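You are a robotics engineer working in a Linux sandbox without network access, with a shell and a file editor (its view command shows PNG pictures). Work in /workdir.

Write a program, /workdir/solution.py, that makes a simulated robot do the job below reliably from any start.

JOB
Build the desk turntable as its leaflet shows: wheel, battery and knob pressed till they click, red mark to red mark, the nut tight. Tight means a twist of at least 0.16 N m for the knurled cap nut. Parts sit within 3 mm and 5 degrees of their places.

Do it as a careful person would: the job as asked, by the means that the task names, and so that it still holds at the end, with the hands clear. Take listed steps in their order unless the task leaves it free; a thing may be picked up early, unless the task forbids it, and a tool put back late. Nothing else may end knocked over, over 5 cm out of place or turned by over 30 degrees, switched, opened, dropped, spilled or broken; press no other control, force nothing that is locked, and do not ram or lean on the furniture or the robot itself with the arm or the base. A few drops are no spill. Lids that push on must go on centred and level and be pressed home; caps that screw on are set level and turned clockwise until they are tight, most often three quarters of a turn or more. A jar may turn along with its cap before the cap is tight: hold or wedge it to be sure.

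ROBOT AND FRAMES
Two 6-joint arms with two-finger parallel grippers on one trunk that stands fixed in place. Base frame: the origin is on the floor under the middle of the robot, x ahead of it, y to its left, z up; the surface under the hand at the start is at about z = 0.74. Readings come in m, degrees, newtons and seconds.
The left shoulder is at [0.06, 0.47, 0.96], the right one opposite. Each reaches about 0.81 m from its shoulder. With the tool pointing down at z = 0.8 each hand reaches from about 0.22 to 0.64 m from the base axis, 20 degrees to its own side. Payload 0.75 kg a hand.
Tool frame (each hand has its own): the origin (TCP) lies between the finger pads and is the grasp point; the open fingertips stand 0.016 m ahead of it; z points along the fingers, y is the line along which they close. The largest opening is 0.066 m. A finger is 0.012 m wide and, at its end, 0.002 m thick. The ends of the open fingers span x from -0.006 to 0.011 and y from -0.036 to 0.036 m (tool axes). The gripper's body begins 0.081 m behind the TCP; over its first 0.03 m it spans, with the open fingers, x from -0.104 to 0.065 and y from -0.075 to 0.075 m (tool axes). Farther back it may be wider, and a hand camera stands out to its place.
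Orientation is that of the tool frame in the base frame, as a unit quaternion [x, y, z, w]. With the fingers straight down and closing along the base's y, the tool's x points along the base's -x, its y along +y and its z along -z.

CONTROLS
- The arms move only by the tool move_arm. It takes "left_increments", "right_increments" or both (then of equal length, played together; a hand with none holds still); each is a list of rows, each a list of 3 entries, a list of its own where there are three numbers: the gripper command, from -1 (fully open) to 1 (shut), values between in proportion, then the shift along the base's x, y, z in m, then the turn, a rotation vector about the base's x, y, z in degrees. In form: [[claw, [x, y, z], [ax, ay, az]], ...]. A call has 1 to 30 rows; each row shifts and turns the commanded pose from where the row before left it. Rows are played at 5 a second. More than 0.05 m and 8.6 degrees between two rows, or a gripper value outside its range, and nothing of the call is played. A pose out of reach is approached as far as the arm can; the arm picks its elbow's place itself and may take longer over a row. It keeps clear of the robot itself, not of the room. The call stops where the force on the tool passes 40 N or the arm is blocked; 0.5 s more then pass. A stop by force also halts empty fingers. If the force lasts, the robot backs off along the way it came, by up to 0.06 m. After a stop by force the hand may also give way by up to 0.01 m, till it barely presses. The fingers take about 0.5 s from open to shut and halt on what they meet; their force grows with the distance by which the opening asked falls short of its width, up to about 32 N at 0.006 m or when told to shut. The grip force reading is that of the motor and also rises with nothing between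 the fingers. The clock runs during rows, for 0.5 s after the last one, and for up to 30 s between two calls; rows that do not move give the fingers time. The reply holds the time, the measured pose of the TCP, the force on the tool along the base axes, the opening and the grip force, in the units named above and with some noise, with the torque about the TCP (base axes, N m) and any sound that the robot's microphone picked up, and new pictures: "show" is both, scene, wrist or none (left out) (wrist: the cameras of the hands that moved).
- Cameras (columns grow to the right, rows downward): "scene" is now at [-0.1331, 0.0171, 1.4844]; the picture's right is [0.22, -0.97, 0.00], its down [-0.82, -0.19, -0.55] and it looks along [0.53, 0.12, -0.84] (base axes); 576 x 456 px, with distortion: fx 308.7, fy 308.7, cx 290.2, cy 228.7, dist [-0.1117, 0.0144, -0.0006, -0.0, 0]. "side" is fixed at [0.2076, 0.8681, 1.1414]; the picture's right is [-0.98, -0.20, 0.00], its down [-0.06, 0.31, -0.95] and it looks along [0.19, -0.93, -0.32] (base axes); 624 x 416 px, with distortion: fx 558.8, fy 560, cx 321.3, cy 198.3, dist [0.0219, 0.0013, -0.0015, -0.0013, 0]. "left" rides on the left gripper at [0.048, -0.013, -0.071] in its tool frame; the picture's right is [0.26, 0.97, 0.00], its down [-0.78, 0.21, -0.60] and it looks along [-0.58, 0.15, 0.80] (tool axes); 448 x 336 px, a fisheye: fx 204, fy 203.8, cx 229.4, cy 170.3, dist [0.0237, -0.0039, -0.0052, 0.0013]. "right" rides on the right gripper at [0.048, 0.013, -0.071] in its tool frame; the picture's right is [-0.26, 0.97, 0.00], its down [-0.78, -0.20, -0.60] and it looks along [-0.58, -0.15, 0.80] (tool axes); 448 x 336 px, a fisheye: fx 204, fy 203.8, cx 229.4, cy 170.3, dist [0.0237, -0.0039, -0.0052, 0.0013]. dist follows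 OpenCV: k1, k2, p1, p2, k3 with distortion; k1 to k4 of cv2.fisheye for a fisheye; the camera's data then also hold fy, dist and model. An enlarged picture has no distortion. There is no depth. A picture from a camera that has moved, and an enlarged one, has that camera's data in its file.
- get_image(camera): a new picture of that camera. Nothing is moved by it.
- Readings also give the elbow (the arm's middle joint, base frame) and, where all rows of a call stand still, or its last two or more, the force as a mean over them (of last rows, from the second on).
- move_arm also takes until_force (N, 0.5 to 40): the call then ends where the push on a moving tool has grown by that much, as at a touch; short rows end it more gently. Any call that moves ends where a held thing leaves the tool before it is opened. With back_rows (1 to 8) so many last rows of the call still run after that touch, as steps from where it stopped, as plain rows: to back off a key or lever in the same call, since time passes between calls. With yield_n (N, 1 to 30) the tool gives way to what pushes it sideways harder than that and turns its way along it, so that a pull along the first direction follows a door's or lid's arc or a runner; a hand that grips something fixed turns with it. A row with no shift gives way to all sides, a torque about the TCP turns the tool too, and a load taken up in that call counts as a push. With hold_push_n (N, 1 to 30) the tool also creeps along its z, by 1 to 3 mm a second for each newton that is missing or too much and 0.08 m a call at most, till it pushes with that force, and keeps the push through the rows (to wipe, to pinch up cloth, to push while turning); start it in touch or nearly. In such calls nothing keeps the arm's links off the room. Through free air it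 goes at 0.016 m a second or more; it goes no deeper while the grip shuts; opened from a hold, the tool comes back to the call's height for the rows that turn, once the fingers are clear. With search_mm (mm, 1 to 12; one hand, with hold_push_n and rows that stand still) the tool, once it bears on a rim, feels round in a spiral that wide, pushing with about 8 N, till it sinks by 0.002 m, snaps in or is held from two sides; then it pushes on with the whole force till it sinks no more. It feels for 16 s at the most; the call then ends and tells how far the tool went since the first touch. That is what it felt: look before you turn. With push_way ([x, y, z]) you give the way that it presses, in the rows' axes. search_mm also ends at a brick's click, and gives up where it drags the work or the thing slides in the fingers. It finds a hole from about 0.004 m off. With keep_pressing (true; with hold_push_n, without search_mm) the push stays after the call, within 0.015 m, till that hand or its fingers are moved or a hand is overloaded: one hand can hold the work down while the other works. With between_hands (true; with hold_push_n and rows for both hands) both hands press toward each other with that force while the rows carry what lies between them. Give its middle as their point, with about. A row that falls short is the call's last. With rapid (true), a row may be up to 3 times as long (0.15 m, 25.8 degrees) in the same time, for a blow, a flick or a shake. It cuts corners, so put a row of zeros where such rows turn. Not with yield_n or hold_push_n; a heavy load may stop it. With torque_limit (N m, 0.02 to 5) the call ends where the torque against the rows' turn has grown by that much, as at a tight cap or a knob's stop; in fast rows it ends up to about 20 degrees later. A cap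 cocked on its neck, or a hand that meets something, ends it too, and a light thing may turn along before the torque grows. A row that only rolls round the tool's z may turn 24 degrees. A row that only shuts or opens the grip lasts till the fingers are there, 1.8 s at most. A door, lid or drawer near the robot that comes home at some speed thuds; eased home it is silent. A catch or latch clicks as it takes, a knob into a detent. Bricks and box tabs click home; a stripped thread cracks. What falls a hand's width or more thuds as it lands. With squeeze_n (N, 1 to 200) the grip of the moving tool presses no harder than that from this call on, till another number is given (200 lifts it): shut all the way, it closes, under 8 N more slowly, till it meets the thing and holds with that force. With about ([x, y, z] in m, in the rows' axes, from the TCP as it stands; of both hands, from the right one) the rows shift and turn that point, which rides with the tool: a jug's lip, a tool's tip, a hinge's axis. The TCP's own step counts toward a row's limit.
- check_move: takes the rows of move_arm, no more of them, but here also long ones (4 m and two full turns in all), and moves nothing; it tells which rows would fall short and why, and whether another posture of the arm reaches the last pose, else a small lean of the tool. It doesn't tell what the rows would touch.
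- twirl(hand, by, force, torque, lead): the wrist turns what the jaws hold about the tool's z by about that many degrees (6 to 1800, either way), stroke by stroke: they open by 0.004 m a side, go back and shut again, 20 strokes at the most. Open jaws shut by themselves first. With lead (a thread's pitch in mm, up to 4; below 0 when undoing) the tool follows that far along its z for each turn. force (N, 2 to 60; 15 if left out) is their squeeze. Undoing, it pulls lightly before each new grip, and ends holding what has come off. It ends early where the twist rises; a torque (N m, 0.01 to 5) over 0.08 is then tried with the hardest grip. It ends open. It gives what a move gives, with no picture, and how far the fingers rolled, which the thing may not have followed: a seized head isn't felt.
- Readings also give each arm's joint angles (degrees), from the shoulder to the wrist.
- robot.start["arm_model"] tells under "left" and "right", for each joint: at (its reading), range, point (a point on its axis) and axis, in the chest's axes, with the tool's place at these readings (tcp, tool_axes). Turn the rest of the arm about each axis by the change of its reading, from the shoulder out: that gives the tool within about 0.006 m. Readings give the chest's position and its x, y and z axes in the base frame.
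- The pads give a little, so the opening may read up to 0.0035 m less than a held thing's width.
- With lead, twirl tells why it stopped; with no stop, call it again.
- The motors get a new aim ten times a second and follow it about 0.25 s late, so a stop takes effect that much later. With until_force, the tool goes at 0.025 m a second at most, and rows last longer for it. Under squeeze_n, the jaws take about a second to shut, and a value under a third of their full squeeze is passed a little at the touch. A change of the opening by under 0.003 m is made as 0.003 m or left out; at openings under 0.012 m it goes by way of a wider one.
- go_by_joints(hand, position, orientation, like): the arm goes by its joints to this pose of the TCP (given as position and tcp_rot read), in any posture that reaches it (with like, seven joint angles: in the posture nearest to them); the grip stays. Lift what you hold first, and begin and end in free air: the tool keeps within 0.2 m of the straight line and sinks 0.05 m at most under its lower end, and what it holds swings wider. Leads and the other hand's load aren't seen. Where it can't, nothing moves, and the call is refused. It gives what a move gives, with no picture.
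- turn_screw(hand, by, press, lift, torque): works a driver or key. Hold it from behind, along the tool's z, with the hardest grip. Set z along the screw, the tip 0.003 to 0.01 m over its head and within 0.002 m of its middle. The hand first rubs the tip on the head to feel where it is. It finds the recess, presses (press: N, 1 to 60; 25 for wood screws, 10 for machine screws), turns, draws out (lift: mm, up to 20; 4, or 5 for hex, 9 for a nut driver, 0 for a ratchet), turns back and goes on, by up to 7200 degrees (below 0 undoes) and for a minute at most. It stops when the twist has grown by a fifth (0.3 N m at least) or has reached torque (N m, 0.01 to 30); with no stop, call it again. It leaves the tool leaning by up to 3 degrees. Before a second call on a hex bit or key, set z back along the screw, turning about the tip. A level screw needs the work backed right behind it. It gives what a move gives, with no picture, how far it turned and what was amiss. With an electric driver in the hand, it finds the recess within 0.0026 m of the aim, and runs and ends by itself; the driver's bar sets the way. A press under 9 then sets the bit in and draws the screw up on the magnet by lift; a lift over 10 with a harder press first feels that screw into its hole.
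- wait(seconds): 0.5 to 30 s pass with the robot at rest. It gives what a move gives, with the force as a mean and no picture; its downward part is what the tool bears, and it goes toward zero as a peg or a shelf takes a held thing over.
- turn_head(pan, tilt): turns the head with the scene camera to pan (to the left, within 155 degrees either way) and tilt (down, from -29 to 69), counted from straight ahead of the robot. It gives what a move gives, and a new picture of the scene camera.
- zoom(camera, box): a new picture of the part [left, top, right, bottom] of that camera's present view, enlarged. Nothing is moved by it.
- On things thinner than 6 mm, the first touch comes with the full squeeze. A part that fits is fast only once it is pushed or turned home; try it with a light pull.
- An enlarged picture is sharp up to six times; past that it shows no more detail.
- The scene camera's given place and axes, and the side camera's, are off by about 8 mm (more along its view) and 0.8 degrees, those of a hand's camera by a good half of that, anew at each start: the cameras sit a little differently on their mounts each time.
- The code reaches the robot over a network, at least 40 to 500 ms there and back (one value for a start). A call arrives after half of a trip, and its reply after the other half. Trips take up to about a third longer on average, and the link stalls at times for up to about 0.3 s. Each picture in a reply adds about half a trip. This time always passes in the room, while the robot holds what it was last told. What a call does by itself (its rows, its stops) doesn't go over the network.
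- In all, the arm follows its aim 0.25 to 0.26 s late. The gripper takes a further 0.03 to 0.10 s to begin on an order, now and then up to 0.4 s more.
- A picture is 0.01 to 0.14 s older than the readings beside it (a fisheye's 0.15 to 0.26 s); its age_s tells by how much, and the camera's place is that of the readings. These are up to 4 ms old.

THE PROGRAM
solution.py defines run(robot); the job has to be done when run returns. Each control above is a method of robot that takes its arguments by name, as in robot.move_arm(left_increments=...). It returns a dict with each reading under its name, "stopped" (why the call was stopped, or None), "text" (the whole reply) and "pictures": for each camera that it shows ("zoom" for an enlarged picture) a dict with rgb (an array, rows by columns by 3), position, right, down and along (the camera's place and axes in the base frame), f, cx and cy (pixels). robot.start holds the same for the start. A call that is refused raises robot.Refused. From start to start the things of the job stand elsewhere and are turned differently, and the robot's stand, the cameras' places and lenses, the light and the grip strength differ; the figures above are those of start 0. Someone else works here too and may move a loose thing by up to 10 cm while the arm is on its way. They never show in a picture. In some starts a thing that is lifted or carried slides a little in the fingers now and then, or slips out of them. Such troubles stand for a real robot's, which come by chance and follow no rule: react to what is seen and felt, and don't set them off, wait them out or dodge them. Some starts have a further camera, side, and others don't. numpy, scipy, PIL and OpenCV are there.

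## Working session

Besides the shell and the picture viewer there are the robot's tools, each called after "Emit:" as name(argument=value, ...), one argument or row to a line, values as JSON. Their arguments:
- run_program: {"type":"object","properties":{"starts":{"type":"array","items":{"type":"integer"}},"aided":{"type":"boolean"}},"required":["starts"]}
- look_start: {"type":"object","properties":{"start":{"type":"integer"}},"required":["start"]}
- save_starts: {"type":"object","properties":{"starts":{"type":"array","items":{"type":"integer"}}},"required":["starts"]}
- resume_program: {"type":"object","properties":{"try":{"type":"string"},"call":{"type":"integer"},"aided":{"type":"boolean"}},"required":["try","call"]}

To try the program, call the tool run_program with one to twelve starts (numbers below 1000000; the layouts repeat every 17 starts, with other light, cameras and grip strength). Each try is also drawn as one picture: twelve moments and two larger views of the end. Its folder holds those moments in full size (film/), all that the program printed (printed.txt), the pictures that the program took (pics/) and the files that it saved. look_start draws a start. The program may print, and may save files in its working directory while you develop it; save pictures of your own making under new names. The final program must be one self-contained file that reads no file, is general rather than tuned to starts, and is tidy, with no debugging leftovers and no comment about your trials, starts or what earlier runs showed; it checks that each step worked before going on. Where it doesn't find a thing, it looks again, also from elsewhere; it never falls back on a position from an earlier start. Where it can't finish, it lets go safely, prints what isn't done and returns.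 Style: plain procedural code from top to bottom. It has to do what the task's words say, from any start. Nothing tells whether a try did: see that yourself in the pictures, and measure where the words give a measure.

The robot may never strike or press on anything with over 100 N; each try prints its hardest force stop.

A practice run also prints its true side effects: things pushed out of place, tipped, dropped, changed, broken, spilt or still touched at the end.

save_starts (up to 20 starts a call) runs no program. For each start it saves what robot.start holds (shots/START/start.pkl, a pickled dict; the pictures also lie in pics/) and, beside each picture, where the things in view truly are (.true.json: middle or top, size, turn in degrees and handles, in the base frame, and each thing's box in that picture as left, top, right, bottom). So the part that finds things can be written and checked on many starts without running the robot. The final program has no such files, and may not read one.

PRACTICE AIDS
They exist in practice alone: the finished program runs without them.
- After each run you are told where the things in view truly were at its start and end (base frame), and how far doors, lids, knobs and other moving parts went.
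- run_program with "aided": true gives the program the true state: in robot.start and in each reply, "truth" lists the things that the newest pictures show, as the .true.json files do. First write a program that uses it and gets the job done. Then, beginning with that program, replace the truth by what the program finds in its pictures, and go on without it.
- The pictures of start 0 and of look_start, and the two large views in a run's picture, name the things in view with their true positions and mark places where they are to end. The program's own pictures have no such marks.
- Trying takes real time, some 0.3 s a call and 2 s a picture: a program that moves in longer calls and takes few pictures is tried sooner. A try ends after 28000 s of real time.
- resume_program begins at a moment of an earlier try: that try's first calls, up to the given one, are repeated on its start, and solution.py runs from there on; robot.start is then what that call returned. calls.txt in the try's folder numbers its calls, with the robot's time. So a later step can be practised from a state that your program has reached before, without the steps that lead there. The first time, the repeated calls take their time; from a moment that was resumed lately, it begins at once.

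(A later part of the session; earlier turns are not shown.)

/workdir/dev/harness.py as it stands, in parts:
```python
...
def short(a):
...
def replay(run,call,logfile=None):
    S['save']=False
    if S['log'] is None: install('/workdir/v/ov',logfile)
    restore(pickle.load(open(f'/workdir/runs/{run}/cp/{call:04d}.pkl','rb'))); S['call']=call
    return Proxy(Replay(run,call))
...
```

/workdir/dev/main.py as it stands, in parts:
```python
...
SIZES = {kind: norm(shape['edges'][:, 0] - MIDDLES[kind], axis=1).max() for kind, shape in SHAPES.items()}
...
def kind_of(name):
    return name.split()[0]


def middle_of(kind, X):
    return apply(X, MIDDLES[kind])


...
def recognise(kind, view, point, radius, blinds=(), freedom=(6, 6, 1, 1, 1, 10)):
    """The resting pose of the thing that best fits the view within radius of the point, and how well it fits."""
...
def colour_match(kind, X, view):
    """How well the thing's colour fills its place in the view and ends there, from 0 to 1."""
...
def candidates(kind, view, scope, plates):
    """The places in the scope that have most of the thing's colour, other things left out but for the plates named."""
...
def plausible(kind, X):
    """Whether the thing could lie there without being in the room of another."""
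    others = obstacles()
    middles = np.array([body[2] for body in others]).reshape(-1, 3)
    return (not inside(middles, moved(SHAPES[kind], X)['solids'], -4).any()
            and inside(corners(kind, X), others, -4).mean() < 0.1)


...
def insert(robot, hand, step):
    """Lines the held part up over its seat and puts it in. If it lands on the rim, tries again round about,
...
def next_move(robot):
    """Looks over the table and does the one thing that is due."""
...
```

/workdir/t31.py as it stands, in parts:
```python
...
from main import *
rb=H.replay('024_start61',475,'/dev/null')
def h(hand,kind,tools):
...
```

View /workdir/v/a.png

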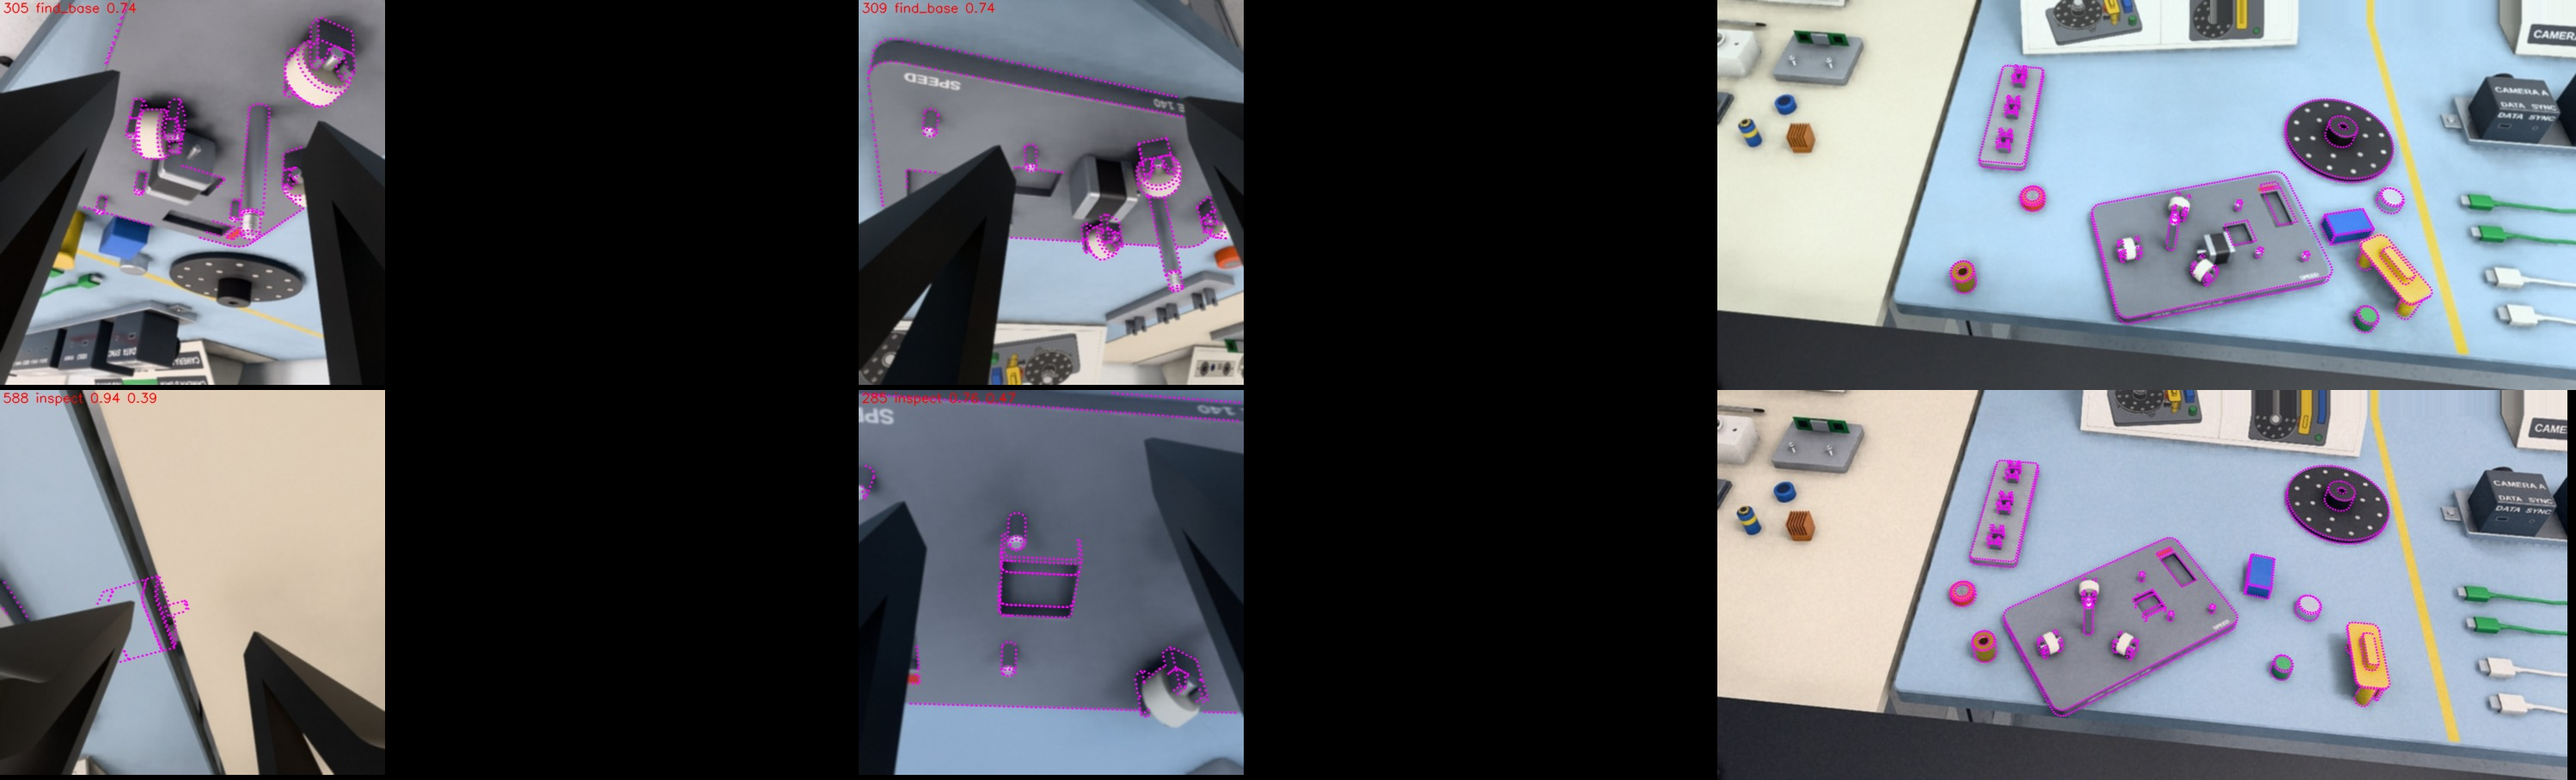

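```bash
cd /workdir; grep "CHECKPOINT next" runs/027_start78/log.txt | awk '{print $NF}' | tr '\n' ' '; cat > t32.py <<'E'
import sys; sys.path.insert(0,'dev')
import harness as H, numpy as np
import main as M
from main import *
rb=H.replay(sys.argv[1],int(sys.argv[2]),'/dev/null'); name=sys.argv[3]; kind=kind_of(name)
s0=M.search
def s(robot,n,view,scope):
    if n!=name: return s0(robot,n,view,scope)
    print('---',view['source'],view['call'])
    for point in np.unique(candidates(kind, view, scope, ()) + candidates(kind, view, scope, ('base', 'holder')), axis=0):
        X,q=recognise(kind,view,point,0.6*SIZES[kind])
        print(point,middle_of(kind,X),H.short(X),round(q,2),round(colour_match(kind,X,view),2),plausible(kind,X))
    return s0(robot,n,view,scope)
M.search=s
try: M.next_move(rb)
except Exception as e: print(repr(e))
E
python3 t32.py 027_start78 263 motor | awk '/---/ || /^\[3[0-9][0-9]\. +-?(5|6|7|8|9|10|11)[0-9]\./'
```

```text
3 51 79 96 111 127 143 167 191 220 236 249 263 309 356 399 447 461 511 557 588 641 648 655 662 --- scene 266
--- scene 272
--- left 279
[366. -52. 760.] [353.9 -28.7 774. ] <353.9,-28.7,754.0 t0.0 y0> 0.0 0.0 False
--- left 282
[336. -76. 760.] [ 336.3 -101.1  767.7] <330.6,-82.0,767.9 t89.4 y121> 0.68 0.44 False
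[366.  92. 760.] [357.6  81.1 760.1] <357.6,81.1,740.1 t0.0 y83> 0.2 0.41 True
--- left 285
--- left 288
--- right 294
[368. -56. 760.] [385.9 -18.7 754. ] <371.6,-4.8,754.0 t90.0 y-9> 0.92 0.22 False
--- right 296
--- right 298
--- right 301
```

```bash
cd /workdir; for r in 027_start76 027_start79; do echo $r; W=150 ./lg $r 0 9999 'advance [a-z]|put_aside$|make_room [a-z]|look_around|<< |EXC|pull_base <|twist_nut ->|insert *$' | awk '{printf "%s; ", $0}' | sed 's/move_arm stopped in row [0-9]* (\(right\|left\) hand): the torque grew by the amount asked;/TQ/g; s/advance //g' | cut -c1-1800; echo; done; python3 st.py 027 | sed -n '/pecks/,$p'
```

```text
027_start76
107 battery 10 <400.0,-120.0,739.1 t0.1 y-75> .; 123 knob 9 <400.0,-120.0,739.1 t0.1 y-75> .; 139 motor 3 <400.0,-120.0,739.1 t0.1 y-75> .; 155 nut 7 <400.0,-120.0,739.1 t0.1 y-75> .; 173 pull_base <400.0,-120.0,739.1 t0.1 y-75>; 188 roller 3 0; 211 roller 1 1; 239 roller 2 2; 265 <<  row 16 (row 16: the arm would meet the robot's body; short by 0.005 m and 0.0 degrees); 268 <<  row 3 (row 3: the arm would meet the robot's body; short by 0.009 m and 1.0 degrees); 269 <<  row 1 (row 1: the arm would meet the robot's body; short by 0.022 m and 1.0 degrees); 271 <<  row 1 (row 1: the arm would meet the robot's body; short by 0.013 m and 1.0 degrees); 273 << move_arm stopped in row 3 (left hand): the force on the tool passed its limit at 40 N (the readings are from after the stop); ; 276 motor 3; 304 bearing 4; 459 insert ; 473 bearing 4; 640 insert ; 654 bearing 4; 745 wheel 5; 787 platter 6; 813 nut 7; 871 << TQ ; 881 twist_nut -> 0.28 ; 888 guard 8; 912 knob 9; 937 battery 10; 

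027_start79
66 motor 3 <370.0,0.0,739.2 t0.1 y-83> .; 81 roller 3 0 <370.0,0.0,739.2 t0.1 y-83> .; 97 nut 7 <370.0,0.0,739.2 t0.1 y-83> .; 113 pull_base <370.0,0.0,741.8 t1.0 y-83>; 128 roller 3 0; 138 insert ; 153 knob 9 <385.0,-105.0,739.3 t0.1 y-69> .; 171 pull_base <385.0,-105.0,739.4 t0.1 y-69>; 186 roller 3 0; 210 roller 2 1; 238 roller 1 2; 256 roller 1 2; 280 motor 3; 313 bearing 4; 336 wheel 5; 365 platter 6; 515 nut 7; 530 nut 7; 586 << TQ ; 596 twist_nut -> 0.32 ; 603 guard 8; 624 knob 9; 654 battery 10; 670 battery 10; 

pecks
  roller {-1: 2, 1: 35, 2: 1}
  motor {1: 7, 2: 3}
  bearing {-14: 2, 1: 9, 7: 1}
  wheel {1: 7, 2: 3}
  platter {1: 5, 2: 1, 3: 2, 4: 1, 14: 1}
  nut {1: 10}
  guard {1: 10}
  knob {1: 6, 2: 4}
  battery {1: 9, 2: 1}
```

```bash
cd /workdir; W=170 ./lg 027_start76 239 365 | grep -v "^[0-9]* \(advance\|pick\|mount\|insert\|set_down\) *$" | sed -n '8,200p' | grep -v "^\(27[7-9]\|28\|29\)"
```

```text
242 glide err[-1.2 -0.3 -2.8 0.2 0.1 0.1] F[-8.8 3. 2.6]
243 glide err[-0.2 -0.3 -0.1 -0.1 0.1 -0.2] F[-1.1 -0.3 -2.2]
243 settle err[-0.2 -0.3 -0.1 -0.1 0.1 -0.2] F[-1.1 -0.3 -2.2]
244 glide err[ 1. 0.8 0.3 0.2 -0. 0.3] F[-7.1 3.3 2.1]
244 settle err[ 1. 0.8 0.3 0.2 -0. 0.3] F[-7.1 3.3 2.1]
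245 set_jaws 0 5 w24.8
245 pick -> {hand=left width=25.40 pick=<607.3,191.9,762.8 t30.0 y107> put=<357.0,-117.4,774.9 t45.0 y-20> place=None cost=5.27 pose=<608.3,188.7,752.1 t89.7 y20>} 
246 glide err[-0.9 0.8 -2.6 0.2 0.3 0.1] F[10.9 -3.4 -4.5]
248 travel err[-2.4 1. -3.7 -0. 0.5 -0.1] F[-0.3 4.6 1.3]
248 mount 2
248 insert 2
249 find_held [[0.82]] [ 2.5 -0. 11.3] z[-1.7 57.2 -1.9] w24.8
250 find_base <-20.0,-43.3,29.5 t90.0 y-60> -> . [[0.81]] <411.8,-107.2,737.6 t0.5 y-50>
251 glide err[-0.9 1.4 -1.2 -0. 0.4 0.1] F[-3.1 11.7 1. ]
252 glide err[ 0.2 0.9 -0.7 -0.1 0.2 0.5] F[-3.2 12.9 3.1]
253 glide err[-0.1 -0.4 -1.8 -0.2 0. -0.2] F[ 3.1 -12.2 -3.3]
254 glide err[-0.5 0.4 -1.1 0.4 0.2 -0.2] F[-0.1 3.8 -2.7]
255 glide err[-0.3 0.7 -1.3 0.1 0.1 0.1] F[ 3.1 -12.4 -4.6]
256 glide err[ 0.1 -0.2 0. 0. -0. -0.1] F[-1.5 5. -1.8]
256 settle err[ 0.1 -0.2 0. 0. -0. -0.1] F[-1.5 5. -1.8]
257 glide err[ 1.2 -1.6 7.9 -0.7 -0.6 0. ] F[-3.3 10. 5. ]
258 glide err[-0.2 0.7 -0.6 -0. 0. 0.3] F[ 2.9 -9.6 -3.5]
259 find_held [[0.83]] [ 2.5 -0. 11.3] z[-1.7 57.2 -1.9] w24.8
260 find_base <-20.0,-43.3,29.5 t90.0 y-60> -> . [[0.81]] <411.8,-107.1,737.7 t0.5 y-50>
261 glide err[ 0.4 0.1 2.4 -0.3 -0.1 0. ] F[-0.6 -0.3 2.6]
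262 glide err[ 0.5 0.2 1.4 -0.2 -0.2 0.1] F[-3.1 11.8 1.6]
263 glide err[ 0.5 -0.2 0.6 -0.2 -0.2 0.1] F[-3.1 12.9 3.1]
263 settle err[ 0.5 -0.2 0.6 -0.2 -0.2 0.1] F[-3.1 12.9 3.1]
263 wiggle_in roller <356.3,-116.1,773.8 t44.5 y-18>
264 glide err[ 0.3 -1.5 2.6 -0.3 0.1 -0.1] F[-0.7 5.8 3.9]
265 <<  row 16 (row 16: the arm would meet the robot's body; short by 0.005 m and 0.0 degrees)
265 wiggle_in 
266 glide err[-2.1 -0.7 0.1 0.5 0.1 -0. ] F[ 6.1 -11.3 -3.7]
267 glide err[-0.8 -1.3 6. 0.2 -0.3 -0.1] F[1. 6.4 6.2]
267 insert -> <356.8,-116.8,773.8 t44.5 y-18> 
268 <<  row 3 (row 3: the arm would meet the robot's body; short by 0.009 m and 1.0 degrees)
269 <<  row 1 (row 1: the arm would meet the robot's body; short by 0.022 m and 1.0 degrees)
269 press 4 err[-0.3 -0.5 0.5 0.3 -0.1 -0.2] F[2.7 4.6 6.4]
270 set_jaws 38.40 4 w38.9
271 <<  row 1 (row 1: the arm would meet the robot's body; short by 0.013 m and 1.0 degrees)
271 glide err[ -0.1 0. -45.3 0. -0. 0. ] F[-1.3 2.8 2.3]
272 find_base <-20.0,-43.3,29.5 t90.0 y-60> -> . [[0.79]] <410.9,-106.9,737.6 t0.4 y-50>
272 check_seat 2 -> (<365.0,-120.1,767.0 t90.0 y161> True) [[0.64]] [-0.1 -0.5 -0.5 0.1 -0. 1.2]
273 << move_arm stopped in row 3 (left hand): the force on the tool passed its limit at 40 N (the readings are from after the stop); 
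273 glide -> False err[ 2.6 -6.5 -138.6 -0.9 -1.6 -0.1] F[-1.5 -3.3 3.4]
276 survey missing []
276 plan motor -> {hand=right width=28 pick=<272.6,-194.7,769.2 t1.0 y-119> put=<443.2,-141.9,775.4 t0.1 y-139> place=None cost=0.00} 
276 advance motor 3
276 pick motor <441.3,-143.5,746.4 t0.1 y-49> None
276 plan motor None -> {hand=right width=28 pick=<272.6,-194.7,769.2 t1.0 y-119> put=<443.2,-141.9,775.4 t0.1 y-139> place=None cost=0.00} 
300 find_base <40.3,0.0,7.5 t0.0 y0> -> . [[0.72]] <414.5,-113.4,740.6 t0.3 y-49>
300 check_seat 3 -> (<441.7,-143.4,747.5 t1.1 y-48> True) [[0.82]] [ 0.4 0.1 -0.4 0.9 -0.7 0.5]
301 glide err[ 0.3 0.1 -1. 0.3 -0. -0. ] F[ 0.8 -0.1 -2.7]
304 survey missing []
304 plan bearing -> {hand=left width=26 pick=<298.1,165.2,767.0 t22.3 y63> put=<384.2,-78.0,782.2 t22.3 y116> place=None cost=1.24} 
304 advance bearing 4
304 pick bearing <384.9,-79.6,755.1 t0.3 y-49> None
304 plan bearing None -> {hand=left width=26 pick=<298.1,165.2,767.0 t22.3 y63> put=<384.2,-78.0,782.2 t22.3 y116> place=None cost=1.24} 
306 travel err[ 0.1 1.6 -1.9 0.2 -0.2 0.4] F[1.1 0.2 2.6]
307 inspect bearing -> 0.39 [[0.83]] <298.2,163.8,740.1 t0.6 y-2>
308 glide err[ 1. -0.7 -1.1 -0. -0.4 0.2] F[-1.1 -1.1 2.7]
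308 settle err[ 1. -0.7 -1.1 -0. -0.4 0.2] F[-1.1 -1.1 2.7]
309 glide err[-0.2 0.9 -1.4 0.4 0. 0.1] F[-1.6 2.2 3.2]
309 settle err[-0.2 0.9 -1.4 0.4 0. 0.1] F[-1.6 2.2 3.2]
310 set_jaws 0 5 w24.8
310 pick -> {hand=left width=26 pick=<299.1,165.8,766.8 t23.1 y63> put=<384.2,-78.0,782.2 t22.3 y116> place=None cost=1.24 pose=<298.2,163.8,739.8 t0.6 y-2>} 
311 glide err[-0.8 1.9 -3.2 0.6 0.4 0. ] F[ 0.7 -1.9 -5.6]
312 travel err[-1.3 1.9 -4.5 0.6 0.1 0. ] F[-0.8 0.8 1. ]
312 mount 4
312 insert 4
313 find_held [[0.89]] [ 8.1 0.1 24.9] z[-21.8 -0.2 -53. ] w24.8
314 find_base <-45.0,0.0,14.3 t0.0 y0> -> . [[0.67]] <414.5,-114.1,738.6 t0.4 y-49>
315 glide err[-0.9 1.2 -4. 0.4 0.3 0. ] F[ 0.7 -0.4 1.7]
316 glide err[-0.7 1.2 -3.7 0.4 0.3 0. ] F[-0.8 1.5 -4.9]
317 glide err[ 0.6 0.9 -1.6 0.4 -0.1 -0.1] F[-0.4 0.3 -4.3]
318 glide err[-0. 0.7 -1.5 0.1 0.1 0. ] F[ 7.6 -12.8 -2.1]
319 glide err[-0.1 0.7 -1.1 0.1 0.1 0. ] F[-1.9 3. -3.7]
320 glide err[ 0.2 -0.4 -0.4 -0.1 -0. -0. ] F[-1.7 1.2 -2.2]
320 settle err[ 0.2 -0.4 -0.4 -0.1 -0. -0. ] F[-1.7 1.2 -2.2]
321 glide err[ 0.3 -1.3 4.3 -0.5 -0.3 0.1] F[ 1.8 -2.4 7.3]
322 glide err[-0.4 0.8 -1. 0.2 -0. -0. ] F[-1.8 1.5 -4.9]
323 find_held [[0.91]] [ 8.4 0.1 24.8] z[-23.2 -0.5 -52.4] w24.8
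324 find_base <-45.0,0.0,14.3 t0.0 y0> -> . [[0.66]] <414.5,-114.1,739.1 t0.3 y-49>
325 glide err[-1.4 0.6 -1.1 0. -0.1 0.2] F[ 7.4 -12.7 -2.8]
326 glide err[-0.2 -0.7 1.5 -0.1 0.1 0.1] F[-7.9 11.1 -0.8]
327 glide err[ 0.3 0.4 -0.4 0. -0.1 0.1] F[ 4.8 -8.2 -2. ]
327 settle err[ 0.3 0.4 -0.4 0. -0.1 0.1] F[ 4.8 -8.2 -2. ]
327 wiggle_in bearing <383.9,-77.6,779.6 t23.8 y116>
328 glide err[ 0.9 -0.2 1.8 -0.3 -0.2 0. ] F[ 1.2 -1.4 1.3]
329 wiggle_in 
330 glide err[-0.5 -0.1 0.2 0.2 -0. 0.1] F[ 1.9 -4.1 -2.9]
331 glide err[-0. -1.2 5.8 -0.1 0.1 0.2] F[-2.8 4.2 9.5]
332 glide err[-0.8 0.3 -2.3 0.5 0.2 -0.1] F[-1.1 0.3 -5.5]
333 find_held [[0.9]] [ 9.2 0.2 24.4] z[-24.9 -0.5 -51.6] w24.8
334 find_base <-45.0,0.0,14.3 t0.0 y0> -> . [[0.69]] <413.6,-113.2,739.3 t0.2 y-49>
335 glide err[-0.3 0. -1.4 0.1 0.1 0. ] F[ 3. -6.5 -3.4]
336 glide err[-0.8 0.4 -0.9 0.2 0.2 -0. ] F[-1.1 1.3 -4.5]
337 glide err[-0.1 -0.3 0.3 -0. 0.1 -0.1] F[ 1.6 -3.9 -2.5]
337 settle err[-0.1 -0.3 0.3 -0. 0.1 -0.1] F[ 1.6 -3.9 -2.5]
337 wiggle_in bearing <382.9,-77.0,779.7 t25.7 y116>
338 glide err[ 1.4 -0.6 2.1 -0.2 -0.5 -0.1] F[ 0.5 -0.3 1.7]
339 wiggle_in 
340 glide err[ 0.1 0.2 0. 0.2 -0. -0.1] F[-2.6 4.3 -1.5]
341 glide err[ 0.4 -0.4 6.2 0.1 -0.1 -0.1] F[-2.7 2.9 9.7]
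342 glide err[-0.1 0.2 -0.2 0.1 -0.1 0.1] F[-0.2 1.2 -4.8]
343 find_held [[0.91]] [ 9.3 0.2 24.3] z[-25.6 -0.6 -51.3] w24.8
344 find_base <-45.0,0.0,14.3 t0.0 y0> -> . [[0.69]] <413.1,-112.3,739.1 t0.1 y-49>
345 glide err[ 0.2 -0.3 -0.1 0.1 -0.2 0.1] F[ 6.8 -12.1 -3. ]
345 settle err[ 0.2 -0.3 -0.1 0.1 -0.2 0.1] F[ 6.8 -12.1 -3. ]
345 wiggle_in bearing <382.5,-75.1,779.4 t26.5 y116>
346 glide err[ 0.4 -0.1 2.3 0.1 -0.2 0.2] F[0. 1.2 1.8]
347 wiggle_in 
348 glide err[0.4 1. 0.9 0.3 0.1 0. ] F[-7.2 14.3 1.4]
349 glide err[ 0.8 0.3 5.7 -0.1 0.2 0.1] F[-0.9 2.8 9. ]
350 glide err[ 0.1 0.2 -0. -0.2 0.2 -0.1] F[-1.2 0.4 -6. ]
351 find_held [[0.9]] [10. 0.2 23.8] z[-27.9 -0.6 -50.1] w24.8
352 find_base <-45.0,0.0,14.3 t0.0 y0> -> . [[0.69]] <412.9,-109.7,739.3 t0.1 y-49>
353 glide err[-0.1 -1.4 0.6 -0.2 0.2 -0.2] F[ 6. -11.2 -3.1]
354 glide err[-0.8 -0.1 0.3 -0.2 0.2 -0.2] F[ 6.9 -11.1 -2.1]
355 glide err[ 0.9 -0.3 2.9 -0.2 -0.2 0.2] F[-5.2 8.4 -1.3]
356 glide err[-0. 1.3 -1.6 0.2 -0. -0. ] F[-3.9 5.1 0.1]
357 glide err[ 1.1 -0.5 1.4 0. -0.2 0. ] F[-2.4 5.7 -2.8]
358 glide err[ 0.8 -0.4 0.9 -0. -0.3 0. ] F[ 5.1 -6.5 -0.1]
358 settle err[ 0.8 -0.4 0.9 -0. -0.3 0. ] F[ 5.1 -6.5 -0.1]
358 wiggle_in bearing <381.1,-72.9,779.3 t29.1 y116>
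359 glide err[-0.8 0.9 -1.3 0. 0.1 0.1] F[-2.4 4.3 -0.5]
360 wiggle_in 
361 glide err[ 0. 1.9 -0.9 0.3 0.3 -0.1] F[-5.3 10.1 -1.1]
362 glide err[0.3 1.7 6.4 0.2 0.1 0.1] F[-4.8 10.6 9.6]
363 glide err[ 0.4 1. -2.3 0.3 0.1 0. ] F[-0.5 1.1 -5.3]
364 find_held [[0.92]] [10. 0.1 23.8] z[-28.2 -0.5 -49.9] w24.8
365 find_base <-45.0,0.0,14.3 t0.0 y0> -> . [[0.69]] <411.3,-107.5,739.3 t0.0 y-49>
```

```bash
cd /workdir && ls && wc -l src/*.py dev/main.py && cat build.sh && cat dev/stub.py && ls runs | tail -15
```

```text
build.sh
dev
ed.py
guard.pkl
guardh.pkl
lg
mo
montage.py
pics
rp.py
runs
shots
solution.py
src
st.py
start0
t1.py
t10.py
t11.py
t12.py
t13.py
t14.py
t15.py
t16.py
t17.py
t18.py
t19.py
t2.py
t20.py
t21.py
t22.py
t23.py
t24.py
t25.py
t26.py
t27.py
t28.py
t29.py
t3.py
t30.py
t31.py
t32.py
t4.py
t5.py
t6.py
t7.py
t8.py
t9.py
v
   179 src/1_geometry.py
   118 src/2_things.py
   196 src/3_arms.py
   165 src/4_seeing.py
   317 src/5_finding.py
   225 src/6_planning.py
    72 src/7_calibrate.py
   475 src/8_handling.py
   101 src/9_run.py
  1848 dev/main.py
  3696 total
#!/bin/sh
cd /workdir; cat src/[1-9]*.py > dev/main.py; python3 -m py_compile dev/main.py
import sys; sys.path.insert(0,'/workdir/dev')
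import harness as H
def run(robot): H.go(robot)
024_start67
025_start61
026_start61
027_start68
027_start70
027_start72
027_start73
027_start74
027_start75
027_start76
027_start78
027_start79
027_start81
027_start82
027_start83
```

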